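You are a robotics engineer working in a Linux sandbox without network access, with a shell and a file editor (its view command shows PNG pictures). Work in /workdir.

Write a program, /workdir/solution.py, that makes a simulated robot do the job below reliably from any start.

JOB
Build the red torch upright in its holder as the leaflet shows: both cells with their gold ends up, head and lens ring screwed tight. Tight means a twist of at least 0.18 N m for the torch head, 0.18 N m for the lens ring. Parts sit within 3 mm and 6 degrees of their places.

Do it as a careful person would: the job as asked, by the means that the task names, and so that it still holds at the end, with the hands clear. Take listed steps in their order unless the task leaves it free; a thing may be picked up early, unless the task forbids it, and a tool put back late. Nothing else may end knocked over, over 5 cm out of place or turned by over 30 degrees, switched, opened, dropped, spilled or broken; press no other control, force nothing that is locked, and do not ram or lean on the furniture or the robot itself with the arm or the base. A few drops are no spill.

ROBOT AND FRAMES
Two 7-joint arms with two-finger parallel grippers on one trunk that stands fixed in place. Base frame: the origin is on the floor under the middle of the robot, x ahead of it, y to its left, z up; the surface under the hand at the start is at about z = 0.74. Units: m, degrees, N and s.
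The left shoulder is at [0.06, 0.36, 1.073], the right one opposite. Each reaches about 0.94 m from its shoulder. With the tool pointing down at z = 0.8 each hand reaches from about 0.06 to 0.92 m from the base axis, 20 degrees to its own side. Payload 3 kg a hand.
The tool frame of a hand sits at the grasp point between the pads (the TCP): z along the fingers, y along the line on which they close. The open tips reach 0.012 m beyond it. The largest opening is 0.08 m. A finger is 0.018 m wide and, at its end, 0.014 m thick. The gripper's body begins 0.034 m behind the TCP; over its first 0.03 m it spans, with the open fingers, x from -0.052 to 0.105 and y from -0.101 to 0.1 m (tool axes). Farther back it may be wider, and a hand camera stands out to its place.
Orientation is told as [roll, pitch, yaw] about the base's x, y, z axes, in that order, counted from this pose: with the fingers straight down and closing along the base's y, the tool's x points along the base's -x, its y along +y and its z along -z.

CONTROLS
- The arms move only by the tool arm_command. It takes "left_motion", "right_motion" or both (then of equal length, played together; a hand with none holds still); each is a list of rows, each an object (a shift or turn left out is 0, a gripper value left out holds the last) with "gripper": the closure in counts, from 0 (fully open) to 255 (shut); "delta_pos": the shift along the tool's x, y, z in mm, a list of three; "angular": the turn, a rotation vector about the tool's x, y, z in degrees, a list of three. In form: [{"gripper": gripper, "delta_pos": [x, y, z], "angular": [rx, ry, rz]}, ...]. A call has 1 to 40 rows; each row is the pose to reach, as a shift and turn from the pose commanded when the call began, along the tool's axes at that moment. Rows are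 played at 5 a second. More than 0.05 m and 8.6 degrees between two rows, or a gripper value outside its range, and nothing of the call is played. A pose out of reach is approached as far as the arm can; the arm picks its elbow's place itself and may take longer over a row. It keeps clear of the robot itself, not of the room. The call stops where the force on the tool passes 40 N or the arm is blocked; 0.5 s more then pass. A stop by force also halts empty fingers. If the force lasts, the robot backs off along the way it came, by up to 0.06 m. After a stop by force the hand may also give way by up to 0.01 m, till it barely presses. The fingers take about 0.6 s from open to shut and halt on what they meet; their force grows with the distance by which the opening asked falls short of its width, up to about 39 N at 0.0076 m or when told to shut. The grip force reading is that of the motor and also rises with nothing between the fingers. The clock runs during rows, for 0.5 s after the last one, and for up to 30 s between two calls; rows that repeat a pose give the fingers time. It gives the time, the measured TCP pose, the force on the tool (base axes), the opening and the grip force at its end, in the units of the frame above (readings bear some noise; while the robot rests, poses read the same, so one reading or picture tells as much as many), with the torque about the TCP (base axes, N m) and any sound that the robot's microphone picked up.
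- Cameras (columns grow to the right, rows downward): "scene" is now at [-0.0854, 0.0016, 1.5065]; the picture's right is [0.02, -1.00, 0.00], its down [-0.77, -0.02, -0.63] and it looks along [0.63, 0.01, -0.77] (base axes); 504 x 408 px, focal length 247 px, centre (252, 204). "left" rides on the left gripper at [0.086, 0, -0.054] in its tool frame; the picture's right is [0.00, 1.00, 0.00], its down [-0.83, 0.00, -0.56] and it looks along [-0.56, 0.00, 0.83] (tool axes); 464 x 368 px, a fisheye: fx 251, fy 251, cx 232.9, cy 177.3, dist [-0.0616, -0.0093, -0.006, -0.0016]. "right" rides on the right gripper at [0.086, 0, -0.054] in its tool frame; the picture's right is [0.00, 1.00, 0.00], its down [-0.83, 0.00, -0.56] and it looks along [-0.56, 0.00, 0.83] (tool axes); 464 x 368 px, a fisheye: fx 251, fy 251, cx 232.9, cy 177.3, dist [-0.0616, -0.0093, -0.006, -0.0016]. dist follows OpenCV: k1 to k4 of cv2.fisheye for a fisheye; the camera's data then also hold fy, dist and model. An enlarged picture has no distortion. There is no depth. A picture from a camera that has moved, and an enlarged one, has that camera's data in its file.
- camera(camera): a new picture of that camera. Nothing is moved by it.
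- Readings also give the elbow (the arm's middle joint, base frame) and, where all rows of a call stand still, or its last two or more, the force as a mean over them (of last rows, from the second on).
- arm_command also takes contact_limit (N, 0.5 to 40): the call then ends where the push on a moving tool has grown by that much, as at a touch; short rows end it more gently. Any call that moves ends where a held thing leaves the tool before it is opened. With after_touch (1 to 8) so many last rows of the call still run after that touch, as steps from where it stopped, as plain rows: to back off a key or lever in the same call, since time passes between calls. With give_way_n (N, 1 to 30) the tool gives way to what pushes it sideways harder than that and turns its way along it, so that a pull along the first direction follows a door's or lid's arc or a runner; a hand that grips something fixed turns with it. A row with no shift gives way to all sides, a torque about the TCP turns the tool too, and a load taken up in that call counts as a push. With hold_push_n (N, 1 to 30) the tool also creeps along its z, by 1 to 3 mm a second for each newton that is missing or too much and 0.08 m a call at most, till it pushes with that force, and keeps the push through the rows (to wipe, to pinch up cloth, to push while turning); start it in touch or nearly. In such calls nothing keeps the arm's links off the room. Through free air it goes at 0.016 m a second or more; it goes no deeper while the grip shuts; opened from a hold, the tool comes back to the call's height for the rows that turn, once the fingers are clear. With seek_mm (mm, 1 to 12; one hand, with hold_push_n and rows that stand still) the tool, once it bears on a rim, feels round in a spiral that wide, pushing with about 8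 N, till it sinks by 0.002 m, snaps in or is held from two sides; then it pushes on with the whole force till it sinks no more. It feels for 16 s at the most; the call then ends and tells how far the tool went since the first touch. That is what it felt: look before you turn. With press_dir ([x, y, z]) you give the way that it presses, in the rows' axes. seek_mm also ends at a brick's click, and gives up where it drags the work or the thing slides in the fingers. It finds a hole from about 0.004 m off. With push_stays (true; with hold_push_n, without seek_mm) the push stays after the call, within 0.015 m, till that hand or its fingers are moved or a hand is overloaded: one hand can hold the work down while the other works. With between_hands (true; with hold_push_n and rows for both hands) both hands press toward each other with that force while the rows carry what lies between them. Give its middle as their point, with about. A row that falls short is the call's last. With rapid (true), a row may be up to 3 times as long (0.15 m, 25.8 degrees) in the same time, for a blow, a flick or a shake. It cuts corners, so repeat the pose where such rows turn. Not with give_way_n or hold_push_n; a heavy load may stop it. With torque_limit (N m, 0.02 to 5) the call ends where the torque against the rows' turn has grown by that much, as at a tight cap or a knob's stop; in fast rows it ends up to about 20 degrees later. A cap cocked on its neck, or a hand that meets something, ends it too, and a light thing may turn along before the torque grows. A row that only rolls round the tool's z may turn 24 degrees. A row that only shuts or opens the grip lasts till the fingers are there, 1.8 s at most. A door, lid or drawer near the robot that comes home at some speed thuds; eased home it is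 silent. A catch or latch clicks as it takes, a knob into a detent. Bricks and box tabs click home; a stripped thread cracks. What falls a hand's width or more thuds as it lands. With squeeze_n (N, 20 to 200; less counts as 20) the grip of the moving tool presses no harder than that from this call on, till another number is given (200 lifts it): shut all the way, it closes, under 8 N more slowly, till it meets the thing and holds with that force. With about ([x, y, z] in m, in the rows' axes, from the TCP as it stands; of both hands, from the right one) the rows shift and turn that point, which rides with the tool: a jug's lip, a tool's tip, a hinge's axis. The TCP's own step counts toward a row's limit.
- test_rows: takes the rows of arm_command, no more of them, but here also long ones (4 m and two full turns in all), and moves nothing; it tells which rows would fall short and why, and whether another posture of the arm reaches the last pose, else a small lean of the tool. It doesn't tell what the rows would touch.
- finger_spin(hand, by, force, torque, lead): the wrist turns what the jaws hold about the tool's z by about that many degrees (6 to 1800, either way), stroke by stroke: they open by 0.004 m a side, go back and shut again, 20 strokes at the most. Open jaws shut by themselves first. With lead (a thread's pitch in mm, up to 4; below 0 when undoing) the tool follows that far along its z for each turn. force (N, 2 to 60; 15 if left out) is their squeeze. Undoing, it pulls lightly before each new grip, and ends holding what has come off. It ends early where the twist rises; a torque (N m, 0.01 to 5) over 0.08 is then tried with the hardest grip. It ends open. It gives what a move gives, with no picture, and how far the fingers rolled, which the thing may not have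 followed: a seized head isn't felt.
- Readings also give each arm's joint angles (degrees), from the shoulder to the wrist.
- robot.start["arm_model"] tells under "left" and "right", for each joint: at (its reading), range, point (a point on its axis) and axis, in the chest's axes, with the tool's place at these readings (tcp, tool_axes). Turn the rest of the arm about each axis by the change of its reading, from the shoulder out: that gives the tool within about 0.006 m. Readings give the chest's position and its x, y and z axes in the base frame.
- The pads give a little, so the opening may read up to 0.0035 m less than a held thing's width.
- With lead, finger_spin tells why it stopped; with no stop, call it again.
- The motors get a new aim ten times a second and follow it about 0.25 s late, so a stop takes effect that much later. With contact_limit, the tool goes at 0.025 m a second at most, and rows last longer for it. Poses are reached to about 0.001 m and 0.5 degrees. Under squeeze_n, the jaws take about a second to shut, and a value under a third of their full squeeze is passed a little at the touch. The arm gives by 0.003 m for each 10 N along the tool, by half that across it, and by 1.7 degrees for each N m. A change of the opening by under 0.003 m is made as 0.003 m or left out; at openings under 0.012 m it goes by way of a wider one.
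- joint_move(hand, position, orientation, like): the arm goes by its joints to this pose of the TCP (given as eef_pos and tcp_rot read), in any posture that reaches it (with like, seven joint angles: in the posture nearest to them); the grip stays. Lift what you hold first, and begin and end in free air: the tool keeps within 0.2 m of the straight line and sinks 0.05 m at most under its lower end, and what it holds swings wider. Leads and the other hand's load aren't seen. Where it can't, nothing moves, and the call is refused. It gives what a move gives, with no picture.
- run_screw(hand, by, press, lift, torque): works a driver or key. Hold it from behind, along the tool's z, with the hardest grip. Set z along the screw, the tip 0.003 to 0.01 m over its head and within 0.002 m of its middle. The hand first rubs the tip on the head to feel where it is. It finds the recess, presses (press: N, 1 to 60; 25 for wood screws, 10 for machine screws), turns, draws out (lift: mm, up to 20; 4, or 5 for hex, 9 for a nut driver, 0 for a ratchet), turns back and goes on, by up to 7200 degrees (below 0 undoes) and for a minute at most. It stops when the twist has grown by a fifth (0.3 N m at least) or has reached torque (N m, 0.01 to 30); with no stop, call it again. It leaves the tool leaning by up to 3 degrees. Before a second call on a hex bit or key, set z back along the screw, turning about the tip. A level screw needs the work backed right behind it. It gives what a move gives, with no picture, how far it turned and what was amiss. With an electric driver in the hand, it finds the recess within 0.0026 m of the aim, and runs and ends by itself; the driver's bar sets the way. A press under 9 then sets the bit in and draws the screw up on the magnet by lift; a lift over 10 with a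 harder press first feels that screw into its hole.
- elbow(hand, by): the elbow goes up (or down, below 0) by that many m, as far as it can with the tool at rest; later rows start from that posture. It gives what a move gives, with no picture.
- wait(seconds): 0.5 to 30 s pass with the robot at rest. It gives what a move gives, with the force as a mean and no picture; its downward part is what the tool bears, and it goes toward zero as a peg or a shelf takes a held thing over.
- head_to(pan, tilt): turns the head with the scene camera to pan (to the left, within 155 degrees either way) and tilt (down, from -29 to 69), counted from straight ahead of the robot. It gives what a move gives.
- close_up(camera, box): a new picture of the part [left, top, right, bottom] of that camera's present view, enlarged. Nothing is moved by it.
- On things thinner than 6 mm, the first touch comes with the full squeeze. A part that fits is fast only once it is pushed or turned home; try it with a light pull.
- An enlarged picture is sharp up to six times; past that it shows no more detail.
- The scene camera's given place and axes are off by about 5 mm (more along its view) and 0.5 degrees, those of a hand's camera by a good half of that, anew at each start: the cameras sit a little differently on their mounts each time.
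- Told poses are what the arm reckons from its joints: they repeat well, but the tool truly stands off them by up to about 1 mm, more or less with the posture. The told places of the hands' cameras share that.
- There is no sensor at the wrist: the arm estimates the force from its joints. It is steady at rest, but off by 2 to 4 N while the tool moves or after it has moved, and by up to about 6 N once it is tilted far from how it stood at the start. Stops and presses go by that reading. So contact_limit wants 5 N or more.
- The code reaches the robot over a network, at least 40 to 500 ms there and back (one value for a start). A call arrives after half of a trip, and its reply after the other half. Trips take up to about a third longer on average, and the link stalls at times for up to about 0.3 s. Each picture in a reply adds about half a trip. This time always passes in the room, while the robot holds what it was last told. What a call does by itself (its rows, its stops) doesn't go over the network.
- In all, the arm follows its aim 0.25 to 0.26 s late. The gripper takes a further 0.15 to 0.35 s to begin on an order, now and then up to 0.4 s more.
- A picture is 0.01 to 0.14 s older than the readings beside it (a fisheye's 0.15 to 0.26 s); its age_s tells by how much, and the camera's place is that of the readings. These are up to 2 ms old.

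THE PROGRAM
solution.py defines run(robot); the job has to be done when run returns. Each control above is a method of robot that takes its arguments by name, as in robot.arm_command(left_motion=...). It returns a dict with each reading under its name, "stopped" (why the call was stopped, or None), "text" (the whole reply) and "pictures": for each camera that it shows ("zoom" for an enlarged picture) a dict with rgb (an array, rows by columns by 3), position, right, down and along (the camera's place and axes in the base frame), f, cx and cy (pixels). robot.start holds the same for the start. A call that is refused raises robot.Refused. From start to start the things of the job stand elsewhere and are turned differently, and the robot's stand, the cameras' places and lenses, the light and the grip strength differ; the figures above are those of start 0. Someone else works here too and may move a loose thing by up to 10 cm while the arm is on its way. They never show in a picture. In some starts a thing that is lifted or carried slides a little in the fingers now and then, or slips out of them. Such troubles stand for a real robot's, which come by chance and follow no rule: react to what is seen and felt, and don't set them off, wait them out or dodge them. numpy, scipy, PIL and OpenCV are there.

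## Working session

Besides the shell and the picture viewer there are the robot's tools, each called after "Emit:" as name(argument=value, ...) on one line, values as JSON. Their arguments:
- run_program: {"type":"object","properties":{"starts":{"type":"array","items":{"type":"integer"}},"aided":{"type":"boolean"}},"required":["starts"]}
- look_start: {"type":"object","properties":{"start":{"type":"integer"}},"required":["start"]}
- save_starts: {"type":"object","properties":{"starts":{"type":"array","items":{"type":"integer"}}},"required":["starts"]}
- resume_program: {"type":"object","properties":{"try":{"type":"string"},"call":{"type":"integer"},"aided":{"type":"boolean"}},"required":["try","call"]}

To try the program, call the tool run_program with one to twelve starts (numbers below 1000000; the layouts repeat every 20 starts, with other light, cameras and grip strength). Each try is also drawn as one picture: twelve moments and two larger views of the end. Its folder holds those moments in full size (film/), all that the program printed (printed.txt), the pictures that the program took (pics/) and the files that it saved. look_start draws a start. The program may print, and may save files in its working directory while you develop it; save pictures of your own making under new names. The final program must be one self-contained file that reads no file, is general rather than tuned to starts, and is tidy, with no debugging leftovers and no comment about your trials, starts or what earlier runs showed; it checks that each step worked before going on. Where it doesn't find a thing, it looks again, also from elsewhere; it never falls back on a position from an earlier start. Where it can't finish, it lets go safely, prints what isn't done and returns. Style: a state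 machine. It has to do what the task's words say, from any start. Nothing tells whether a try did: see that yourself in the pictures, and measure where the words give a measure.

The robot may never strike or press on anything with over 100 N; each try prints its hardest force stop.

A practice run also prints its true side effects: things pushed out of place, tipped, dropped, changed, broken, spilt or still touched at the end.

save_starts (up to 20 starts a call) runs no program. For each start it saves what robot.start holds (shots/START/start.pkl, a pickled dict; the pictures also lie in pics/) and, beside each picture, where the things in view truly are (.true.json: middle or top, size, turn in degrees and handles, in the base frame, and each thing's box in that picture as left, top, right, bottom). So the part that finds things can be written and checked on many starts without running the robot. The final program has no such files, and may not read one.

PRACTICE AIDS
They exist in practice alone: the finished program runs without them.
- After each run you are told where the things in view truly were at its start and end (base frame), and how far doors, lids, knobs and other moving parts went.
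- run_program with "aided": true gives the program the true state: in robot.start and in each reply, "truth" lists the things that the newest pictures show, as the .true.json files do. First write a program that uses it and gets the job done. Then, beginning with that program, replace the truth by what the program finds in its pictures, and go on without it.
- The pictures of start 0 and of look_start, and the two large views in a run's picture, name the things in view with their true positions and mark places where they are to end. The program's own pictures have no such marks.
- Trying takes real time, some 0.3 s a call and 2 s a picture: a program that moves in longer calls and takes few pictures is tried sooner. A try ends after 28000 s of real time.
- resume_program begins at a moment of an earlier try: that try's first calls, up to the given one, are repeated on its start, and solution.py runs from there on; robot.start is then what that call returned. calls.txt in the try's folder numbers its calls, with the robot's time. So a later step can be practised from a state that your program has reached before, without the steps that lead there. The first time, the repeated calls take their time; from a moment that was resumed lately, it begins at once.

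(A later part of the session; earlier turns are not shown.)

```bash
cd /workdir && cat src/e_job.py
```

```text
# ---------------------------------------------------------------------------------------------
# The job
# ---------------------------------------------------------------------------------------------

TRIES_PER_STEP = 24
SQUEEZE = 30
TOUCH = 7
LOST = 'left the tool'
NUDGES = [(0, 0, 0), (1, 0, 2), (-1, 0, -2), (0, 1, -2), (0, -1, 2), (0, 0, 0)]     # mm, mm, degrees


class State(Enum):
    SURVEY = auto()
    CALIBRATE = auto()
    SEARCH = auto()
    PLAN = auto()
    APPROACH = auto()
    GRASP = auto()
    SET_DOWN = auto()
    CARRY = auto()
    INSERT = auto()
    SCREW = auto()
    CHECK = auto()
    RETRIEVE = auto()
    FINISH = auto()
    GIVE_UP = auto()
    END = auto()


class Job:
    """The state machine. Each state is the method of its name and gives the next state."""

    def __init__(self, robot):
        self.robot = robot
        self.arms = [Arm(robot, 'left'), Arm(robot, 'right')]
        self.views = []             # (arm, wide view) from the survey
        self.holder = None
        self.chart = None
        self.loose = []             # the parts that are known to be on the table
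        self.index = 0              # how many steps are done
        self.step = STEPS[0]        # the step whose part is in hand: the next one, unless a part is moved early
        self.tries = 0
        self.part = None
        self.goal = None            # where the hand is to take the part
        self.held = None            # the part in the tool's frame
        self.last_fit = None        # the same as the camera last saw it, with the usual share of fitting edges
        self.done = False           # the hand felt the step go through
        self.trouble = ''

    def run(self, state=State.SURVEY):
        while state is not State.END:
            try:
                state = getattr(self, state.name.lower())()
            except self.robot.Refused as refusal:
                self.trouble = f'the robot refused a call: {refusal}'
                state = State.END if state is State.GIVE_UP else State.GIVE_UP

    # -- What is known ------------------------------------------------------------------------

    @property
    def early(self):
        return self.step is not STEPS[self.index]

    @property
    def shape(self):
        return self.step.shape

    @property
    def opening(self):
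        return self.shape.width(self.shape.waist) + PLAY

    def built(self, count=None):
        holder = self.arm.holder or self.holder
        steps = STEPS[:count or self.index]
        return [Thing(HOLDER, holder)] + [Thing(step.shape, Pose(holder.along(step.home))) for step in steps]

    def room(self, without=None):
        return Room(self.chart, self.built() + [thing for thing in self.loose if thing is not without])

    def missing(self):
        """The shapes that are still to be built in and whose places are not known."""
        needed = Counter(step.shape for step in STEPS[self.index:])
        return list((needed - Counter(thing.shape for thing in self.loose)).elements())

    def on_torch(self, part):
        return np.linalg.norm((part.middle - self.holder.at)[:2]) < 0.035

    def is_new(self, thing):
        return thing.shape in self.missing() and not any(map(thing.is_part_of, self.built()[:1] + self.loose))

    def holds(self):
        return self.arm.gap > 0.012 and LOST not in (self.arm.reply['stopped'] or '')

    def may_try_again(self):
        self.tries += 1
        self.trouble = f'the {self.shape.name} could not be put in its place'
        return self.tries <= TRIES_PER_STEP

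    def advance(self, index):
        self.index, self.tries, self.part = index, 0, None
        self.loose = [thing for thing in self.loose if LAST_STEP[thing.shape] >= index]
        return State.PLAN if index < len(STEPS) else State.FINISH

    def lost(self):
        """Notes where the part left the hand. Over the torch it may have fallen into its place."""
        self.part, self.held = Thing(self.shape, self.arm.tool * self.held), None
        self.arm.grip(self.opening)
        return State.CHECK if self.on_torch(self.part) and not self.early else State.SEARCH

    # -- Looking ------------------------------------------------------------------------------

    def candidates(self, views, spots, least, fallen=False):
        """What may be a missing part, the likeliest first. Those that are taken meanwhile rule out others."""
        finds = [(fit, Thing(shape, pose)) for shape in dict.fromkeys(self.missing())
                 for fit, pose in search(views, shape, spots, shape.rests if fallen else [0]) if fit > least]
        tried = {}
        for fit, thing in sorted(finds, key=score, reverse=True):
            others = tried.setdefault(thing.shape, [])
            if self.is_new(thing) and not any(map(thing.is_part_of, others)):
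                others.append(thing)
                yield thing

    def survey_zoom(self, thing):
        """An enlarged picture from the hand whose latest wide view shows the thing best."""
        arm, _ = max(self.views[-2:], key=lambda pair: match(pair[1:], thing.shape, thing.middle[None], UP[None])[0])
        return arm.zoom(thing.hull, 0.02)

    def find_holder(self, views):
        for _, guess in search(views, HOLDER, WORK_AREA)[:4]:
            share, pose = fit_holder(self.survey_zoom(Thing(HOLDER, guess)), guess)
            note(f'<holder {share:.2f}>')
            if share > 0.4:
                return Pose(np.r_[pose.at[:2], TABLE_Z], about_z(bearing(pose.axes[:, 0])))
        return None

    def look_around(self, spots, fallen=False):
        """Strikes off the parts that are gone from their places, and looks closely at what may be a missing one."""
        arm, wide = self.arm, self.arm.look()
        self.loose = [thing for thing in self.loose if not wide.lacks(thing)]
        if not self.missing():
            return
        room = self.room()
        open_table = cv2.dilate((self.chart == 0).astype(np.uint8), np.ones((7, 7))) > 0
        in_sight = (thing for thing in self.candidates([wide], spots[open_table[grid_index(spots)]], 0.28, fallen)
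                    if room.clearance(along_line(thing.middle + 0.01 * UP, wide.eye, 4 * MM)[0]) > 0)
        for thing in islice(in_sight, 6):
            view = arm.zoom(thing.hull, 0.022)
            share, thing.pose = identify(view, thing) if fallen else fit_on_table(view, thing.shape, thing.pose, 12 * MM)
            note(f'<{thing.shape.name} {thing.middle.round(3)} {thing.pose.lean} {share:.2f}>')
            if share > 0.5 and self.is_new(thing):
                self.loose.append(thing)

    def follow_slide(self):
        """Looks at the held part and allows for any slide since the grasp."""
        arm, (usual, before) = self.arm, self.last_fit
        share, now = fit_in_hand(arm.zoom((arm.tool * self.held)(self.shape.hull()), 0.012), self.shape, before)
        note(f'slide {((now.at - before.at) * 1e3).round(1)} {np.degrees(now.axis - before.axis).round(1)} {share:.2f}')
        if share > 0.7 * usual:
            self.held = now * before.inverse() * self.held
            self.last_fit = usual, now

    # -- Moving about -------------------------------------------------------------------------

    def travel(self, goal, gap=None):
        arm = self.arm
        load = None if self.held is None else self.held(self.shape.hull())
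        return arm.follow(self.room().route(arm, arm.stance, goal, max(arm.gap, gap or 0), load), gap)

    def use(self, arm):
        """Makes this the working arm, with the other one out of its way."""
        for other in self.arms:
            if other is not arm:
                self.park(other)
        self.arm = arm

    def park(self, arm):
        """Holds the hand out at its own side. Drawn in closer, the elbow would swing toward the wall."""
        rest = Stance(np.array([0.6, 0.34 * arm.side, 1.08]))
        if np.linalg.norm(arm.stance.at - rest.at) > 0.03:
            self.arm = arm
            self.travel(rest)

    def put_down(self):
        """Sets the held part on the table and lifts the hand off it; tells whether it stayed in the hand so long."""
        arm, goal = self.arm, self.best_setting()
        note(f'to {goal.at.round(3)} yaw {goal.yaw:.0f} tilt {goal.tilt:.0f} lean {(goal.pose * self.held).lean}')
        self.travel(goal.shifted(0.015 * UP))
        if self.holds():
            arm.move(goal.shifted(-MM * UP), 0.004, contact_limit=TOUCH)
        if not self.holds():
            return False
        self.part, self.held = Thing(self.shape, self.shape.settled(arm.tool * self.held)), None
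        self.loose.append(self.part)
        arm.grip(arm.gap + PLAY)
        arm.move(arm.stance.shifted(0.06 * UP), 0.02)
        return True

    # -- Choosing stances ---------------------------------------------------------------------

    def grasps(self, part, yaws):
        """Stances that take the part across its diameter. One that lies may also be met askew, or by its ends."""
        if part.upright:
            return [Stance(part.pose.along(self.step.grip), *turned) for turned in product(yaws, range(-40, 41, 10))]
        stances = []
        for yaw in yaws:
            points = [part.pose.along(part.shape.heel) + shift * about_z(yaw) @ AHEAD for shift in (0, -6 * MM)]
            if part.lying:
                yaw += wrap(bearing(part.pose.axis) - yaw, 10)
                points = [part.pose.along(height) for height in {part.shape.heel, part.shape.waist}]
                if abs(wrap(yaw - bearing(part.pose.axis), 180)) > 45:
                    points = [np.r_[part.middle[:2], part.hull[:, 2].max() - 9 * MM]]
            for point, tilt in product(points, (-45, -35, *range(-25, 30, 5), 35, 45)):
                stance = Stance(point, yaw, tilt)
                stance = stance.shifted(-3 * MM * stance.pose.axis)
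                most = max(2 * MM, TABLE_Z + 0.018 - stance.at[2])
                stances.append(stance.shifted(np.clip(0.5 * MM - stance.above_table(), 0, most) * UP))
        return [stance for stance in stances if stance.above_table() > 0 and part.opening(stance) < FULL_GAP]

    def hover(self, part, stance):
        return stance.at_height(max(part.hull[:, 2].max() + 0.04, TABLE_Z + 0.08))

    def grasp_options(self, arm, part):
        """The cost and stance of each way in which the arm can take the part and go on with it."""
        room, with_part, beside_torch = self.room(part), self.room(), Room(self.chart, set(self.loose) - {part})
        ahead, onward = bearing(part.middle - arm.shoulder), {}
        for stance in self.grasps(part, ahead + arm.side * np.arange(-180, 91, 10)):
            spare = min(arm.spare_reach(stance), arm.spare_reach(self.hover(part, stance)))
            clearance = room.around(arm, stance, part.opening(stance)) if spare > 0 else 0
            if clearance < MM or with_part.clearance(stance.pose(HAND_BODY)) == 0:
                continue
            held = part.held_in(stance)
            grasp = *held.at.round(3), *held.axis.round(2)
            if grasp not in onward:
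                onward[grasp] = self.placings(arm, held, beside_torch) if part.upright else self.turnings(held)
            if not onward[grasp]:
                continue
            if part.upright:
                cost = min(cost + abs(stance.yaw - yaw) / 600 for cost, yaw in onward[grasp])
                cost += (0.1 + abs(stance.tilt) / 60) * (stance.tilt != 0) * (2 if self.step.thread else 1)
            else:
                cost = 1 + onward[grasp][0][0] + abs(stance.tilt) / 150 + abs(stance.yaw - ahead) / 900
                cost += (part.skew(stance) / 20) ** 2 + room.elbow_risk(arm, stance)
            yield cost + abs(stance.pose.axes[:, 1] @ part.pose.axis) + risk(clearance, spare), stance

    def best_grasp(self, parts):
        """The cost, arm, part and stance of the best way to take one of the parts."""
        options = [(cost + 0.15 * (arm is not self.arm) + 0.3 * np.linalg.norm(part.middle - arm.shoulder),
                    arm, part, stance)
                   for part in parts for arm in self.arms for cost, stance in self.grasp_options(arm, part)]
        return min(options, key=score, default=(np.inf, None, None, None))

    def hemmed_in(self):
        """A part of a later step that can be taken now, but hardly once the torch has grown; with that step."""
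        for part in self.loose:
            if part.shape is not self.shape and np.linalg.norm(part.middle - self.holder.at) < 0.2:
                now, later = copy(self), copy(self)
                later.index = LAST_STEP[part.shape]
                later.loose = [thing for thing in self.loose if LAST_STEP[thing.shape] >= later.index]
                now.step = later.step = STEPS[later.index]
                cost = later.best_grasp([part])[0]
                if cost > 1.3 and now.best_grasp([part])[0] < min(cost - 0.6, 2):
                    return [part], now.step
        return None

    def neighbours(self, parts):
        """The other parts that may be in the way of a hand at these, the nearest first."""
        others = [(min(np.linalg.norm(thing.middle - part.middle) for part in parts), thing)
                  for thing in self.loose if thing not in parts]
        return [thing for distance, thing in sorted(others, key=score) if distance < 0.15]

    def placing(self, arm, held, height, yaw):
        """The stance that holds the part upright on the torch's axis with its underside at that height."""
        stance = Stance(np.zeros(3), yaw, np.degrees(np.arctan2(held.axis[0], -held.axis[2])))
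        return stance.shifted(arm.holder.along(height) - stance.pose(held.at))

    def keyed_yaw(self, arm, held, yaw):
        """The yaw nearest to the given one at which the held part fits the holder."""
        if self.shape is not BARREL:
            return yaw
        flat = (self.placing(arm, held, 0, yaw).pose * held).axes[:, 0]
        return yaw + wrap(bearing(arm.holder.axes[:, 0]) - bearing(flat), 60)

    def placings(self, arm, held, room):
        """The cost and yaw of each way to bring the held part to the torch."""
        step, options = self.step, []
        ahead = bearing(arm.holder.at - arm.shoulder)
        for yaw in {round(self.keyed_yaw(arm, held, ahead + arm.side * a), 3) for a in range(-180, 91, 15)}:
            low, high = (self.placing(arm, held, h, yaw) for h in (max(step.seat, step.mouth - 0.03), step.mouth + 0.02))
            spare = min(arm.spare_reach(low), arm.spare_reach(high))
            clearance = room.around(arm, low, self.opening) if spare > 0 else 0
            if clearance > 4 * MM:
                options.append((risk(clearance, spare) + abs(yaw - ahead) / 900, yaw))
        return options

    def turnings(self, held):
        """The cost and a stance for each tilt at which the held part can be set on the table, the best first.

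        The best one leaves it nearest to upright, with the least to fall when the fingers open.
< truncated lines 302-342 >
...y=score, default=(0, self.goal))[1]

    # -- States -------------------------------------------------------------------------------

    def survey(self):
        """Looks over the table with both hands, from one place after another, until all is found."""
        self.views = [(arm, arm.view(self.robot.start['pictures'][arm.hand])) for arm in self.arms]
        for x, y, tilt in ((0.64, 0.20, 12), (0.54, 0.24, 0), (0.70, 0.26, 5)):
            paths = []
            for arm in self.arms:
                start = arm.stance
                raised = start.at_height(max(start.at[2], 1.06))
                paths.append(start.toward(raised)
                             + raised.toward(Stance(np.array([x, y * arm.side, 1.10]), -90 * arm.side, tilt)))
            count = max(map(len, paths)) + 2
            reply = self.robot.arm_command(**{f'{arm.hand}_motion': arm.rows((path + path[-1:] * count)[:count])
                                              for arm, path in zip(self.arms, paths)})
            for arm in self.arms:
                arm.reply = reply
                self.views.append((arm, arm.look()))
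            views = [view for _, view in self.views]
            self.holder = self.holder or self.find_holder(views)
            if self.holder is None:
                continue
            for thing in islice(self.candidates(views, WORK_AREA, 0.35), 14):
                share, pose = fit_on_table(self.survey_zoom(thing), thing.shape, thing.pose, 12 * MM)
                note(f'{thing.shape.name[:4]} {share:.2f}')
                if share > 0.45:
                    self.loose.append(Thing(thing.shape, pose))
            if not self.missing():
                break
        if self.holder is None:
            self.trouble = 'the holder was not found'
            return State.GIVE_UP
        for thing in self.candidates(views, WORK_AREA, 0.45):
            self.loose.append(thing)
        self.chart = chart(views, self.built() + self.loose)
        return State.CALIBRATE

    def calibrate(self):
        """Learns from views of the empty holder how each camera sits, and where the holder is for its arm."""
        barrels = [thing for thing in self.loose if thing.shape is BARREL] or self.built()
        for arm in sorted(self.arms, key=lambda arm: -np.linalg.norm(arm.shoulder - barrels[0].middle)):
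            self.use(arm)
            room, views = self.room(), []
            ahead = bearing(self.holder.at - arm.shoulder)
            for height, yaw in ((0.3, -80), (0.11, -80), (0.11, -10), (0.11, 60), (0.25, 30), (0.14, -40), (0.14, -130)):
                stance = arm.within_reach(Stance(self.holder.along(height), ahead + arm.side * yaw))
                while room.around(arm, stance, FULL_GAP) < MARGIN + 5 * MM and stance.at[2] < CEILING:
                    stance = stance.shifted(0.01 * UP)
                self.travel(stance)
                views.append(arm.zoom(self.holder.along(0.02), 0.065))
                result = calibrate(views, self.holder) if len(views) > 3 else None
                if result and result[2] < 0.8:
                    arm.mount, arm.holder = result[:2]
                    note(f'res {result[2]:.2f} views {len(views)}')
                    break
            else:
                self.trouble = f'the {arm.hand} camera could not be matched to the holder'
                return State.GIVE_UP
        for arm, view in self.views:
            view.remount(arm.mount)
        views = [view for _, view in self.views]
        self.holder = self.arm.holder
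        for thing in self.loose:
            for _, pose in search(views, thing.shape, thing.pose.at + plane(AHEAD, LEFT, 10 * MM, 2 * MM))[:1]:
                thing.pose = pose
        self.chart = chart(views, self.built() + self.loose)
        return State.PLAN

    def search(self):
        """Looks for the part of this step again, from one place after another, however it may have come to rest."""
        last = self.part.middle if self.part else self.holder.at
        around = [self.holder.at + [x, y, 0] for y in (0.25, -0.22) for x in (-0.1, 0.08)]
        for place in [last] + sorted(around, key=lambda place: np.linalg.norm(place - last)) + [self.holder.at]:
            arm = self.arm if self.arm.side * place[1] > -0.12 else next(a for a in self.arms if a is not self.arm)
            self.use(arm)
            yaw = np.clip(arm.side * arm.stance.yaw, -120, 40) * arm.side
            self.travel(arm.within_reach(Stance(np.array([max(place[0], 0.55), place[1], 1.03]), yaw, 10)), FULL_GAP)
            self.loose, self.part = [thing for thing in self.loose if thing is not self.part], None
            self.look_around(WORK_AREA, fallen=True)
            if self.shape not in self.missing():
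                break
        if any(thing.shape is self.shape for thing in self.loose):
            return State.PLAN
        self.trouble = f'the {self.shape.name} was not found'
        return State.GIVE_UP

    def plan(self):
        """Chooses the part, the arm and the grasp that leave the most room at both ends of the way."""
        self.step = STEPS[self.index]
        if not self.may_try_again():
            return State.GIVE_UP
        parts = [thing for thing in self.loose if thing.shape is self.shape]
        if not parts:
            return State.SEARCH
        parts, self.step = self.tries < 5 and self.hemmed_in() or (parts, self.step)
        _, arm, self.part, self.goal = self.best_grasp(parts)
        for neighbour in self.neighbours(parts) if arm is None else ():
            self.step = STEPS[LAST_STEP[neighbour.shape]]
            _, arm, self.part, self.goal = self.best_grasp([neighbour])
            if arm is not None:
                break
        if arm is None:
            self.trouble = f'there is no room to take the {self.shape.name}'
            return State.GIVE_UP
        self.use(arm)
        return State.APPROACH

    def approach(self):
        """Goes above the part and measures where it is now."""
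        arm, part = self.arm, self.part
        self.travel(self.hover(part, self.goal), part.opening(self.goal))
        before, expected = set(self.loose), part.pose
        self.look_around(WORK_AREA[np.linalg.norm(WORK_AREA - part.middle, axis=1) < 0.2])
        if set(self.loose) != before:
            return State.PLAN
        undisturbed = part.upright and self.tries == 1
        view = arm.zoom(part.hull, 0.014 if undisturbed else 0.02)
        share, pose = fit_on_table(view, part.shape, expected, 20 * MM) if undisturbed else identify(view, part)
        note(f'share {share:.2f} moved {np.linalg.norm(pose.at - expected.at) * 1e3:.1f} lean {pose.lean}')
        if share < 0.45:
            return State.SEARCH
        part.pose = pose
        height = (self.goal.at - expected.at) @ expected.axis
        self.goal = self.goal.shifted((pose.along(height) - expected.along(height)) * [1, 1, 0])
        as_planned = pose.axis @ expected.axis > 0.995 and arm.spare_reach(self.goal) > -5 * MM
        return State.GRASP if as_planned and self.room(part).around(arm, self.goal, arm.gap) > 0 else State.PLAN

    def grasp(self):
        """Goes down round the part, takes it and measures how it sits between the fingers."""
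        arm, part = self.arm, self.part
        above, opening = self.hover(part, self.goal), arm.gap
        lined_up = above.shifted(-0.012 * UP)
        if not arm.follow(arm.stance.toward(lined_up, 0.005) + lined_up.toward(self.goal, 0.005), contact_limit=TOUCH):
            arm.grip(0, squeeze_n=SQUEEZE)
            if self.holds() and (not part.upright or abs(arm.gap + PLAY - self.opening) < 4 * MM):
                view = arm.zoom(part.hull, 0.008)
                self.held = part.held_in(arm.stance)
                share, pose = fit_resting(view, part.shape, view.tool * self.held)
                if share > 0.3:
                    self.held = view.tool.inverse() * pose
                self.last_fit = fit_in_hand(view, part.shape, self.held)
                self.loose = [thing for thing in self.loose if thing is not part]
                return State.CARRY if part.upright and not (self.early or self.on_torch(part)) else State.SET_DOWN
            arm.grip(opening)
        arm.move(arm.stance.at_height(above.at[2]), 0.02)
        return State.CHECK if self.on_torch(part) else State.SEARCH

    def set_down(self):
        """Turns a fallen part toward upright, moves a hemmed-in one into the open, or lets go to take it afresh."""
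        return State.PLAN if self.put_down() else self.lost()

    def carry(self):
        """Brings the part above the torch."""
        arm = self.arm
        options = self.placings(arm, self.held, Room(self.chart, self.loose))
        if not options:
            return State.SET_DOWN
        _, yaw = min((cost + abs(yaw - arm.stance.yaw) / 600, yaw) for cost, yaw in options)
        self.travel(self.placing(arm, self.held, self.step.mouth + 0.025, yaw))
        return State.INSERT if self.holds() else self.lost()

    def insert(self):
        """Lowers the part into its place until it is felt or found to be there; where it catches, tries close by."""
        arm, step, yaw = self.arm, self.step, self.arm.stance.yaw
        for dx, dy, twist in NUDGES:
            self.follow_slide()
            yaw = self.keyed_yaw(arm, self.held, yaw)
            depth = step.seat
            if step.sunk:
                tips = self.placing(arm, self.held, 0, yaw).pose(finger_blocks(0)[0])[:, 2].min() - TABLE_Z
                depth = max(depth, step.mouth + 1.5 * MM - tips)
            entry, end = (self.placing(arm, self.held, height, yaw + twist).shifted(np.array([dx, dy, 0]) * MM)
                          for height in (step.mouth + 6 * MM, depth if depth > step.seat else depth - 3 * MM))
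            arm.follow(arm.stance.toward(entry, 0.005) + entry.toward(end, 0.004), contact_limit=TOUCH)
            if not self.holds():
                return self.lost()
            if (arm.tool * self.held).at[2] - TABLE_Z < depth + 2.5 * MM:
                note(f'z {((arm.tool * self.held).at[2] - TABLE_Z) * 1e3:.1f}')
                self.held = None
                if step.thread:
                    return State.SCREW
                arm.grip(self.opening)
                self.done = True
                return State.CHECK
            arm.move(self.placing(arm, self.held, step.mouth + 0.015, yaw), 0.01)
            if not self.holds():
                return self.lost()
        return State.SET_DOWN

    def screw(self):
        """Turns the seated part until it is tight, with the hand in line with the torch."""
        arm, height = self.arm, self.step.seat + self.step.grip
        off = (arm.tool.at - arm.holder.along(height)) * [1, 1, 0.25]
        if abs(arm.stance.tilt) > 1.5 or np.linalg.norm(off) > 1.2 * MM:
            arm.grip(self.opening)
            arm.move(arm.stance.at_height(TABLE_Z + height + 0.045), 0.02)
            stances = {a: Stance(a.holder.along(height), bearing(a.holder.at - a.shoulder)) for a in self.arms}
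            arm = max(stances, key=lambda a: min(a.spare_reach(stances[a]), 0.02) + 0.005 * (a is self.arm))
            self.use(arm)
            self.travel(stances[arm].shifted(0.045 * UP), self.opening)
            arm.move(stances[arm], 0.005, contact_limit=TOUCH)
        for _ in range(3):
            arm.reply = self.robot.finger_spin(hand=arm.hand, by=1300, torque=TIGHT_TWIST, lead=PITCH_MM)
            self.done = 'rose to the torque' in arm.reply['text']
            if self.done:
                break
        return State.CHECK

    def check(self):
        """Lifts the hand off and looks whether the part sits where it should; if it isn't seen, from another side."""
        arm, step = self.arm, self.step
        outer = STEPS[0] if step.shape is CELL else step
        expected = Pose(arm.holder.along(outer.home))
        top = expected.along(outer.shape.height)
        above = arm.stance.at_height(max(top[2] + 0.045, arm.tool.at[2] + (0 if self.done else 0.025)))
        turned = replace(above, yaw=above.yaw + np.copysign(50, bearing(top - arm.shoulder) - above.yaw))
        for stance in (above, turned.shifted(0.015 * UP)):
            arm.move(stance, 0.02)
            view = arm.zoom(top - 0.005 * UP, 0.04)
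            share, pose = fit_in_torch(view, outer, expected)
            if share > 0.45:
                break
        off = pose.along(outer.shape.height) - top
        note(f'share {share:.2f} off {(off * 1e3).round(1)} tilt {np.degrees(pose.axis[:2]).round(1)}')
        done, self.done = self.done, False
        in_line = share > 0.45 and np.hypot(*off[:2]) < 3 * MM and pose.lean < 5
        if step.shape is CELL:
            upper_end = view.project(arm.holder.along(STEPS[2].home + CELL.height) + plane(AHEAD, LEFT, 3 * MM))
            if view.sample(view.image, upper_end).max(axis=1).mean() > 0.8:
                return self.advance(3)
            if done and self.index == 1:
                return self.advance(2)
        elif in_line and abs(off[2]) < 2.5 * MM and (done or not step.thread):
            return self.advance(self.index + 1)
        if not self.may_try_again():
            return State.GIVE_UP
        return State.SCREW if in_line and step.thread and off[2] < step.thread + 2.5 * MM else State.RETRIEVE

    def retrieve(self):
        """Goes for a part that has caught in the mouth. If there is none, it must have fallen off."""
        arm, step = self.arm, self.step
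        upright = Thing(step.shape, Pose(arm.holder.along(step.mouth)))
        share, pose = fit_caught(arm.zoom(upright.hull, 0.01 + step.shape.height / 4), step, arm.holder)
        note(f'share {share:.2f} at {(pose.at - arm.holder.at).round(3)} lean {pose.lean}')
        part = Thing(step.shape, pose)
        options = list(self.grasp_options(arm, part)) if share > 0.4 else []
        if not options:
            return State.SEARCH
        self.part, (_, self.goal) = part, min(options, key=score)
        self.loose.append(part)
        self.travel(self.hover(part, self.goal), part.opening(self.goal))
        self.loose.remove(part)
        return State.GRASP

    def finish(self):
        self.park(self.arm)
        print('The torch is built.')
        return State.END

    def give_up(self):
        """Tells what is left, sets down what the hand holds and takes the hand away."""
        print(f'Not done: {self.trouble}. Left to do: ' + ', '.join(step.shape.name for step in STEPS[self.index:]))
        if self.held is not None and not self.put_down():
            self.lost()
        if self.chart is not None:
            self.park(self.arm)
        return State.END


def risk(clearance, spare_reach):
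    """A cost that grows steeply as the room round the hand or the reach of the arm runs out."""
    return 3 * np.exp(-clearance / (6 * MM)) + 0.6 * np.exp(-spare_reach / (15 * MM))


def run(robot):
    Job(robot).run()
```

```bash
cd /workdir && sed -n 296,346p src/e_job.py; cat dev/x_log.py
```

```text
        return options

    def turnings(self, held):
        """The cost and a stance for each tilt at which the held part can be set on the table, the best first.

        The best one leaves it nearest to upright, with the least to fall when the fingers open.
        """
        shape, options = self.shape, []
        for tilt in range(-44, 91, 2):
            tool = Stance(np.zeros(3), 0, tilt).pose
            stance = Stance((TABLE_Z - (tool * held)(shape.hull())[:, 2].min()) * UP, 0, tilt)
            short = max(MM - stance.above_table(), 0)
            if short < 10 * MM:
                lean = (tool * held).lean
                fall = shape.rise[lean] - shape.rise[shape.settles(lean)] + short
                worst = lean + int(1.5 * short / MM) + np.arange(2, 20, 2)
                outcome = np.mean([shape.settles(error) for error in np.minimum(worst, 180)])
                cost = outcome / 20 + fall / (10 * MM) + abs(tilt) / 150
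                options.append((cost, stance.shifted(short * UP)))
        return sorted(options, key=score)

    def best_setting(self):
        """The best stance in which to set the held part down on open table; failing that, where it was taken."""
        arm, room, start = self.arm, Room(self.chart, self.built(len(STEPS)) + self.loose), self.arm.stance
        spots = GRID[::8, ::8].reshape(-1, 3)
        free = np.minimum(cv2.distanceTransform((self.chart == 0).astype(np.uint8), cv2.DIST_L2, 5) * CELL_SIZE,
                          room.space[0])[grid_index(spots)]
        costs = 6 * np.exp(-free / 0.03) + np.linalg.norm((spots - start.at)[:, :2], axis=1)
        costs += 4 * np.maximum(np.linalg.norm((spots - arm.shoulder)[:, :2], axis=1) - 0.6, 0)
        turnings = self.turnings(self.held)
        options = []
        for (turn_cost, turning), spot, yaw in product(turnings[:2] + turnings[3::5], np.argsort(costs)[:30],
                                                       range(-180, 91, 30)):
            if options and turn_cost + costs[spot] > min(options, key=score)[0]:
                continue
            ahead = bearing(spots[spot] - arm.shoulder)
            stance = Stance(np.zeros(3), ahead + arm.side * yaw, turning.tilt)
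            part = Thing(self.shape, self.shape.settled(stance.pose * self.held))
            stance = stance.shifted(spots[spot] - part.middle).at_height(turning.at[2])
            spare = min(arm.spare_reach(stance), arm.spare_reach(stance.shifted(0.08 * UP)))
            clearance = room.around(arm, stance, self.opening, self.held(self.shape.hull())) if spare > 0 else 0
            way = (between.shifted(0.08 * UP) for between in start.toward(stance, 0.1, 25))
            if clearance > 0.012 and all(arm.spare_reach(between) > -0.01 for between in way):
                askew = abs(wrap(bearing(-part.pose.axis) - ahead + 90 * arm.side)) / 100 if part.lying else 0
                cost = turn_cost + costs[spot] + askew + abs(stance.yaw - start.yaw) / 900
                options.append((cost + risk(clearance / 2, spare) + room.elbow_risk(arm, stance), stance))
        return min(options, key=score, default=(0, self.goal))[1]

    # -- States -------------------------------------------------------------------------------

    def survey(self):


import pickle,sys,os,io,json
np.set_printoptions(precision=4,suppress=True,linewidth=200)
LOG=[];REC=[];SNAP=[];CTX={'state':'','job':None,'truth':None,'out':None}
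RESUME=None
def _say(*a):
    print(*a,file=CTX['out'] or sys.stdout,flush=True)
class _P(pickle.Pickler):
    def persistent_id(s,o):
        if isinstance(o,Shape): return next(k for k,v in globals().items() if v is o)
        if isinstance(o,Spy): return 'ROBOT'
        if isinstance(o,type) and o.__name__ in globals() and globals()[o.__name__] is o: return o.__name__
def _dump(o):
    b=io.BytesIO(); _P(b).dump(o); return b.getvalue()
def _load(b,robot):
    class U(pickle.Unpickler):
        def persistent_load(s,k): return robot if k=='ROBOT' else globals()[k]
    return U(io.BytesIO(b)).load()
class Spy:
    def __init__(s,r): s.r=r; s.start=r.start; s.Refused=r.Refused; s.t=r.start.get('time',0); s.n=0
    def __getattr__(s,name):
        f=getattr(s.r,name)
        def g(**kw):
            r=f(**kw); s.n+=1; s.t=r.get('time',s.t); CTX['truth']=r.get('truth'); REC.append((s.n,name,kw,r))
            ex=[l for l in r['text'].split('\n') if not l.startswith(('left_','right_','chest','head pan','time:','left joints','right joints','stops so far'))]
            if name not in('camera','close_up','test_rows') and ex:
                t=' | '.join(ex).replace('the force on the tool changed by as much as was asked','TOUCH').replace("; the commanded pose now lies on the row's line, as far along as the tool got",'')
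                h=CTX['job'].arm.hand
                _say(f"   [{s.n} {s.t:.0f}s {name}] {t[:300]} p{r[h+'_eef_pos']} F{r[h+'_ft_force']}")
            return r
        return g
def _save():
    if CTX['out']: pickle.dump(dict(log=LOG,rec=REC,snap=SNAP,start=CTX['job'].robot.start),open('log.pkl','wb'))
def _hook():
    oldview=Arm.view
    def view(self,picture):
        v=oldview(self,picture); j=CTX['job']
        LOG.append(dict(hand=self.hand,pic=picture,reply={k:x for k,x in self.reply.items() if k not in('pictures','arm_model','truth','text')},
            truth=CTX['truth'],state=CTX['state'],index=j.index,mount=self.mount,colour=self.table_colour,n=j.robot.n,hidden=np.packbits(v.hidden),
            holder=self.holder and (self.holder.at,self.holder.axes),held=j.held and (j.held.at,j.held.axes),
            part=j.part and (j.part.pose.at,j.part.pose.axes)))
        return v
    Arm.view=view
    oldstock=Job.look_around
    def take_stock(self,*a,**k):
        before=list(self.loose); r=oldstock(self,*a,**k)
        f=lambda ts:[f'{t.shape.name} {t.middle.round(3)}' for t in ts]
        if set(before)!=set(self.loose) and before: _say('   stock -',f(t for t in before if t not in self.loose),'+',f(t for t in self.loose if t not in before))
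        return r
    Job.look_around=take_stock
    for st in State:
        if st is State.END: continue
        def mk(st,old):
            def f(self):
                CTX['state']=st.name
                if CTX['out'] and st.name not in('SURVEY','CALIBRATE'): SNAP.append((self.robot.n,st.name,_dump({k:v for k,v in vars(self).items() if k!='views'})))
                nxt=old(self); a=self.arm; x=''
                if st is State.CALIBRATE: x=' '.join(f'{b.hand[0]} {(b.mount[:3]*1e3).round(1)} {b.holder and b.holder.at}' for b in self.arms)+f' missing {[s.name for s in self.missing()]}'
                if st is State.PLAN and nxt is State.APPROACH: x=f'{self.step.shape.name} {a.hand} at {self.goal.at} yaw {self.goal.yaw:.0f} tilt {self.goal.tilt:.0f} clear {self.room(self.part).around(a,self.goal,self.opening)*1e3:.0f} spare {a.spare_reach(self.goal)*1e3:.0f}'
                if st is State.GRASP and self.held is not None: x=f'gap {a.gap} held {(self.held.at*1e3).round(1)} ax {np.degrees(self.held.axis[:2]).round(1)} share {self.last_fit[0]:.2f}'
                x+=CTX.pop('note','')
                if x or nxt.name not in('GRASP','INSERT','CHECK','PLAN') or (st,nxt)==(State.APPROACH,State.PLAN): _say(f'{self.robot.n} {self.robot.t:.0f}s {st.name}->{nxt.name} {x}')
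                return nxt
            return f
        setattr(Job,st.name.lower(),mk(st,getattr(Job,st.name.lower())))
_hook()
def note(*a): CTX['note']=CTX.get('note','')+' '+' '.join(map(str,a))
def restore(robot,data,n,state=None):
    k=next(i for i,s in enumerate(data['snap']) if s[0]==n and state in(None,s[1]))
    spy=Spy(robot); spy.start=data['start']; spy.n=n
    j=Job(spy); CTX['job']=j; vars(j).update(_load(data['snap'][k][2],spy))
    return j,State[data['snap'][k][1]]
def run(robot):
    CTX['out']=open('dbg.txt','w')
    if RESUME:
        j,state=restore(robot,pickle.load(open(f'/workdir/runs/{RESUME[0]}/log.pkl','rb')),*RESUME[1:])
    else:
        j,state=Job(Spy(robot)),State.SURVEY; CTX['job']=j
    try: j.run(state)
    finally: _save()
```

```bash
cd /workdir && cat src/a_model.py
```

```text
"""Builds the red torch upright in its holder, as a state machine.

Lengths are in metres and angles in degrees, in the robot's base frame, unless a name says otherwise.
"""
from collections import Counter
from copy import copy
from dataclasses import dataclass, field, replace
from enum import Enum, auto
from functools import lru_cache
from itertools import islice, product

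import cv2
import numpy as np
from scipy.spatial.transform import Rotation

MM = 0.001
AHEAD, LEFT, UP = np.eye(3)
TABLE_Z = 0.74


# ---------------------------------------------------------------------------------------------
# Geometry
# ---------------------------------------------------------------------------------------------

def unit(v):
    return v / (np.linalg.norm(v, axis=-1, keepdims=True) + 1e-12)


def square_to(v, axis):
    """The direction of that part of v which is square to a unit axis."""
    return unit(v - v @ axis * axis)


def turn(rotvec):
    """Rotation matrix of a rotation vector in radians."""
    return cv2.Rodrigues(np.asarray(rotvec, float))[0]


def about_z(degrees):
    return turn(np.radians(degrees) * UP)


def wrap(angle, period=360.0):
    return (angle + period / 2) % period - period / 2


def bearing(v):
    return np.degrees(np.arctan2(v[1], v[0]))


def score(item):
    """The key of pairs that begin with a rating."""
    return item[0]


@dataclass
class Pose:
    """A rigid frame. For a part: the middle of its underside, with z along its axis."""
    at: np.ndarray
    axes: np.ndarray = field(default_factory=lambda: np.eye(3))

    @property
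    def axis(self):
        return self.axes[:, 2]

    def __call__(self, points):
        return np.asarray(points) @ self.axes.T + self.at

    def __mul__(self, other):
        return Pose(self(other.at), self.axes @ other.axes)

    def inverse(self):
        return Pose(-self.at @ self.axes, self.axes.T)

    @property
    def lean(self):
        """The angle of its axis from upright, in whole degrees."""
        return int(round(np.degrees(np.arccos(np.clip(self.axis[2], -1, 1)))))

    def along(self, height):
        return self.at + height * self.axis


def least_squares(residuals, x, scale, sigma, steps=3):
    """Robust Gauss-Newton fit; sigma is the spread of a prior that draws x toward zero."""
    x = np.array(x, float)
    for _ in range(steps):
        r = residuals(x)
        jacobian = np.array([(residuals(x + 1e-6 * e) - r) / 1e-6 for e in np.eye(len(x))]).T
        weighted = jacobian / ((1 + (r / scale) ** 2) ** 2 * scale ** 2)[:, None]
        x -= np.linalg.solve(weighted.T @ jacobian + np.diag(sigma ** -2.0), weighted.T @ r + x / sigma ** 2)
    return x


# ---------------------------------------------------------------------------------------------
# The things of the job
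# ---------------------------------------------------------------------------------------------

TABLE, RED, GOLD, BLUE, BLACK, LIGHT, CHROME, MIRROR = range(8)
NOTHING = -1


class Shape:
    """A turned part. Its profile lists (radius mm, height mm, colour up to the next point)."""

    def __init__(self, name, profile, waist=0, heel=None, surround=5 * MM, dim_within=2 * MM):
        self.name = name
        self.waist = waist * MM                 # the height on it at which it is taken when it lies
        self.heel = (heel or waist) * MM        # another such height, at its lower end
        self.surround = surround                # how far out from its outline the table shows
        self.dim_within = dim_within            # edges within this radius are too faint to be of use
        self.points = np.array([p[:2] for p in profile], float) * MM
        self.colours = np.array([p[2] for p in profile[:-1]])
        self.radius, self.height = self.points.max(axis=0)
        leans = np.radians(np.arange(181))
        self.rise = ((self.points - [0, self.height / 2]) @ [np.sin(leans), -np.cos(leans)]).max(axis=0)
        self.rests = sorted({self.settles(lean) for lean in range(181)})

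    def settles(self, lean):
        """The lean from upright at which it comes to rest from a given one; rise is its middle's height."""
        lower = min((lean, max(lean - 1, 0), min(lean + 1, 180)), key=self.rise.__getitem__)
        return lean if lower == lean else self.settles(lower)

    @lru_cache(maxsize=None)
    def width(self, height):
        return 2 * (1 - self.cast(AHEAD + height * UP, -AHEAD[None])[0][0])

    def resting(self, spot, lean, heading=0.0):
        """Its pose with the middle above a spot of the table, leaning toward a heading."""
        axes = about_z(heading) @ turn(np.radians(lean) * LEFT)
        return Pose(np.r_[spot[:2], TABLE_Z + self.rise[lean]] - self.height / 2 * axes[:, 2], axes)

    def settled(self, pose):
        """The pose in which it comes to rest when it is let go on the table."""
        lean, heading = pose.lean, bearing(pose.axis)
        rest = self.settles(lean)
        roll = np.radians(self.rise[lean:rest].sum() - self.rise[rest:lean].sum())
        return self.resting(pose.along(self.height / 2) + roll * about_z(heading) @ AHEAD, rest, heading)

    @lru_cache(maxsize=None)
    def hull(self):
        """Points on the outside, for outlines and clearances."""
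        a = np.linspace(0, 2 * np.pi, 16, endpoint=False)
        return np.vstack([np.c_[r * np.cos(a), r * np.sin(a), 0 * a + z] for r, z in self.points])

    def cast(self, origins, rays):
        """Distance and colour of what each ray meets first, in the part's own frame."""
        (r0, z0), (r1, z1) = self.points[:-1].T, self.points[1:].T
        o, d = np.broadcast_arrays(origins, rays)
        oz, dz = o[:, 2:], d[:, 2:]
        oo, od, dd = ((u[:, :2] * v[:, :2]).sum(1)[:, None] for u, v in ((o, o), (o, d), (d, d)))
        flat = np.abs(z1 - z0) < 1e-6
        slope = (r1 - r0) / np.where(flat, 1, z1 - z0)
        base, gain = r0 + slope * (oz - z0), slope * dz
        a, b, c = dd - gain ** 2, od - base * gain, oo - base ** 2
        with np.errstate(all='ignore'):
            t = (z0 - oz) / dz
            r = np.sqrt(oo + 2 * od * t + dd * t * t)
            best = np.where(flat & ((r - r0) * (r - r1) <= 0), t, np.inf)
            for sign in (-1, 1):
                t = (-b + sign * np.sqrt(b * b - a * c)) / a
                z = oz + t * dz
                best = np.where(~flat & ((z - z0) * (z - z1) <= 0) & (t < best), t, best)
        distance = best.min(1)
        return distance, np.where(np.isfinite(distance), self.colours[best.argmin(1)], NOTHING)

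    @lru_cache(maxsize=None)
    def template(self, slant):
        """Surface points, their colours and surrounding points, seen from +x at that angle to the axis."""
        s, c = np.sin(np.radians(slant)), np.cos(np.radians(slant))
        toward, across, side = np.array([s, 0, c]), np.array([c, 0, -s]), np.array([0.0, 1, 0])
        step = self.radius / 14
        half = np.hypot(self.radius, self.height / 2) + self.surround + 2 * step
        u, v = np.meshgrid(*[np.arange(-int(half / step), int(half / step) + 1) * step] * 2)
        plane = self.height / 2 * UP + u.reshape(-1, 1) * across + v.reshape(-1, 1) * side
        distance, colour = self.cast(plane + toward, -toward)
        outside = (colour == NOTHING).reshape(u.shape).astype(np.uint8)
        away = cv2.distanceTransform(outside, cv2.DIST_L2, 5).ravel() * step
        pick = np.random.default_rng(0).permutation
        on = pick(np.flatnonzero((colour != NOTHING) & (colour != MIRROR)))[:110]
        around = pick(np.flatnonzero(np.abs(away - self.surround) < step * 0.7))[:40]
        return plane[on] + toward * (1 - distance[on, None]), colour[on], plane[around]

    def edges(self, eye, dim_too=False):
        """The colour borders and outlines that show from eye."""
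        points, tangents = [], []
        for r, z in self.points[self.points[:, 0] > (2 * MM if dim_too else self.dim_within)]:
            a = np.linspace(0, 2 * np.pi, int(r * 3600), endpoint=False)
            points.append(np.c_[r * np.cos(a), r * np.sin(a), np.full(len(a), z)])
            tangents.append(np.c_[-np.sin(a), np.cos(a), 0 * a])
        for (r0, z0), (r1, z1) in zip(self.points[:-1], self.points[1:]):
            if abs(z1 - z0) < 3 * MM:
                continue
            cosine = (r0 + (r1 - r0) / (z1 - z0) * (eye[2] - z0)) / (np.hypot(*eye[:2]) + 1e-9)
            for sign in (-1, 1) if abs(cosine) < 1 else ():
                a = np.arctan2(eye[1], eye[0]) + sign * np.arccos(cosine)
                ends = [[r * np.cos(a), r * np.sin(a), z] for r, z in ((r0, z0), (r1, z1))]
                line, tangent = along_line(*ends, 2 * MM)
                points.append(line)
                tangents.append(tangent)
        points, tangents = np.vstack(points), np.vstack(tangents)
        normals = unit(np.cross(points - eye, tangents))
        reach = np.linalg.norm(points - eye, axis=1)
        near = [self.cast(eye, unit(points + s * 0.03 * MM * normals - eye)) for s in (-1, 1)]
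        wide = [self.cast(eye, unit(points + s * 0.4 * MM * normals - eye))[1] for s in (-1, 1)]
        slack = 1.5 * MM / np.maximum(np.linalg.norm(np.cross(unit(points - eye), tangents), axis=1), 0.1)
        keep = (np.abs(np.minimum(near[0][0], near[1][0]) - reach) < slack) & (near[0][1] != near[1][1])
        keep &= (near[0][1] == wide[0]) & (near[1][1] == wide[1])
        sides = np.c_[wide[0], wide[1]]
        sides[sides == MIRROR] = NOTHING
        keep &= sides.max(1) != NOTHING
        return Edges(points, tangents, sides)[keep]


@dataclass
class Edges:
    """Points on edges; sides holds the colours before and after each, along (line of sight x tangent)."""
    points: np.ndarray
    tangents: np.ndarray
    sides: np.ndarray

    def __getitem__(self, which):
        return Edges(self.points[which], self.tangents[which], self.sides[which])

    def __add__(self, other):
        return Edges(*(np.vstack(pair) for pair in zip(vars(self).values(), vars(other).values())))


class Barrel(Shape):
    """A turned part on a hexagonal foot. Two flats of the foot face along x."""

    def edges(self, eye, dim_too=False):
        turned = super().edges(eye, dim_too)
        turned = turned[(turned.points[:, 2] > 27 * MM) | (turned.sides.min(1) != NOTHING)]
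        flats = [about_z(a)[:, 0] for a in range(0, 360, 60)]
        low, high = 1 * MM * UP, 25 * MM * UP
        lines = []
        for flat, following in zip(flats, flats[1:] + flats[:1]):
            facing = eye @ flat > FOOT_APOTHEM
            first, last = (FOOT_APOTHEM / np.cos(np.pi / 6) * about_z(a) @ flat for a in (-30, 30))
            for start, end, other in ((first + low, last + low, eye[2] < 0), (first + high, last + high, eye[2] > 0),
                                      (last + low, last + high, eye @ following > FOOT_APOTHEM)):
                if facing != other:
                    lines.append(along_line(start, end, 1 * MM))
        points, tangents = (np.vstack(part) for part in zip(*lines))
        outward = (np.cross(points - eye, tangents) * (points - (low + high) / 2)).sum(1) > 0
        foot = Edges(points, tangents, np.where(outward[:, None], [BLACK, NOTHING], [NOTHING, BLACK]))
        return turned + foot[~np.isin(self.cast(eye, unit(points - eye))[1], (RED, LIGHT))]


def along_line(start, end, spacing):
    """Evenly spaced points between two ends, and the line's direction at each."""
    start, end = np.array(start, float), np.array(end, float)
    count = max(1, int(np.linalg.norm(end - start) / spacing))
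    share = np.arange(1, count + 1)[:, None] / (count + 1)
    return start + share * (end - start), np.tile(unit(end - start), (count, 1))


PLAY = 12.5 * MM
FOOT_APOTHEM = 17.5 * MM
BARREL = Barrel('barrel', [(0, 0, BLACK), (18.3, 0, BLACK), (18.3, 26, BLACK), (16.4, 26, RED), (16.4, 126, RED),
                           (15.9, 126, MIRROR), (15.9, 135.3, LIGHT), (15.2, 136, LIGHT), (14.3, 136, LIGHT),
                           (13.6, 135.3, BLACK), (13.6, 28, BLACK), (0, 28, None)], waist=105, heel=45)
CELL = Shape('cell', [(0, 0, BLUE), (12.9, 0, BLUE), (13, 34, GOLD), (13, 47.5, GOLD),
                      (12, 48.5, GOLD), (10.5, 48.7, LIGHT), (3, 48.7, LIGHT), (3, 50, LIGHT), (0, 50, None)],
             waist=40, heel=9)
LAMP = Shape('lamp insert', [(0, 0, GOLD), (12, 0, GOLD), (13, 1, GOLD), (13, 7, GOLD), (15.3, 7, GOLD),
                             (15.3, 16.3, GOLD), (14.5, 17, GOLD), (9, 17, LIGHT), (9, 18, LIGHT), (2.5, 18, MIRROR),
                             (2.5, 20, MIRROR), (0, 20, None)], waist=12)
HEAD = Shape('head', [(13, 20, RED), (16.5, 20, RED), (16.5, 0, RED), (19.2, 0, RED), (19.2, 20, RED), (25, 33, RED),
                      (25, 44, RED), (24, 44, MIRROR), (24, 50.3, LIGHT), (23.3, 51, LIGHT), (22.2, 51, LIGHT),
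                      (21.4, 50.2, RED), (21.4, 33, RED), (13, 22, RED), (13, 20, None)], waist=39, heel=9)
CUP = Shape('mirror cup', [(5.5, 0, LIGHT), (9, 0, CHROME), (20.7, 19, CHROME), (20.7, 28, CHROME), (23.5, 28, CHROME),
                           (23.5, 36, LIGHT), (21, 36, LIGHT), (19.5, 19, LIGHT), (5.5, 1, LIGHT), (5.5, 0, None)],
            waist=32, dim_within=6 * MM)
RING = Shape('lens ring', [(24.7, 0, BLACK), (27.6, 0, BLACK), (27.6, 18, BLACK), (21, 18, BLACK), (21, 15, BLACK),
                           (24.7, 15, BLACK), (24.7, 0, None)], waist=9, dim_within=25 * MM)
HOLDER = Shape('holder', [(42, 0, BLUE), (42, 10, BLUE), (26.5, 10, LIGHT), (26.5, 34, LIGHT), (18.8, 34, MIRROR),
                          (18.8, 10, MIRROR), (0, 10, None)], surround=30 * MM)


@dataclass(eq=False)
class Thing:
    shape: Shape
    pose: Pose

    @property
    def middle(self):
        return self.pose.along(self.shape.height / 2)

    @property
    def hull(self):
        return self.pose(self.shape.hull())

    @property
    def upright(self):
        return self.pose.lean < 25

    @property
    def lying(self):
        return 25 <= self.pose.lean < 150

    def skew(self, stance):
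        """How far closing fingers turn it on the table, until they have it by its sides or by its ends."""
        return wrap(stance.yaw - bearing(self.pose.axis), 90) if self.lying else 0.0

    def opening(self, stance):
        """The opening at which the fingers go down on both sides of it."""
        askew = np.radians(abs(wrap(stance.yaw - bearing(self.pose.axis), 180))) if self.lying else 0.0
        across = (self.shape.width(self.shape.waist) + 0.024 * np.sin(askew)) / np.cos(askew)
        return min(across, 2 * np.abs((self.hull - stance.at) @ stance.pose.axes[:, 1]).max()) + PLAY

    def held_in(self, stance):
        """Its pose in the tool's frame once the fingers have closed on it, which squares it up and centres it."""
        held = replace(stance, yaw=stance.yaw - self.skew(stance)).pose.inverse() * self.pose
        squared = unit(held.axis * (LEFT if abs(held.axis[1]) > 0.7 else 1 - LEFT))
        axes = turn(np.cross(held.axis, squared)) @ held.axes
        return Pose(held.along(self.shape.height / 2) * (1 - LEFT) - self.shape.height / 2 * axes[:, 2], axes)

    def is_part_of(self, other):
        """Whether its middle lies so close to the other thing that the two can't both be there."""
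        half = max(other.shape.height / 2 - other.shape.radius, 0)
        core = other.middle + np.linspace(-half, half, 7)[:, None] * other.pose.axis
        return np.linalg.norm((core - self.middle)[:, :2], axis=1).min() < 0.7 * (self.shape.radius + other.shape.radius)


@dataclass
class Step:
    """One step of the leaflet. Heights in the torch are those of the part's underside, above the table."""
    shape: Shape
    grip: float                 # the grasp point's height on the part
    mouth: float                # where it meets what has been built so far
    seat: float                 # where it comes to rest
    thread: float = 0.0         # how far screwing takes it on from there
    shows_from: float = -1.0    # the height on the part from which it stays in sight

    @property
    def home(self):
        return self.seat - self.thread

    @property
    def sunk(self):
        """Whether it goes into the mouth, where the fingers can't follow."""
        return not self.thread and self.shape is not BARREL


STEPS = [Step(BARREL, grip=0.122, mouth=0.034, seat=0.010, shows_from=0.1),
         Step(CELL, grip=0.043, mouth=0.146, seat=0.038),
         Step(CELL, grip=0.043, mouth=0.146, seat=0.088),
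         Step(LAMP, grip=0.019, mouth=0.146, seat=0.139, shows_from=0.006),
         Step(HEAD, grip=0.041, mouth=0.159, seat=0.1405, thread=0.0045, shows_from=0.03),
         Step(CUP, grip=0.036, mouth=0.187, seat=0.159, shows_from=0.03),
         Step(RING, grip=0.016, mouth=0.195, seat=0.1845, thread=0.0045)]
LAST_STEP = {step.shape: index for index, step in enumerate(STEPS)}
PITCH_MM = 1.5
TIGHT_TWIST = 0.3
```

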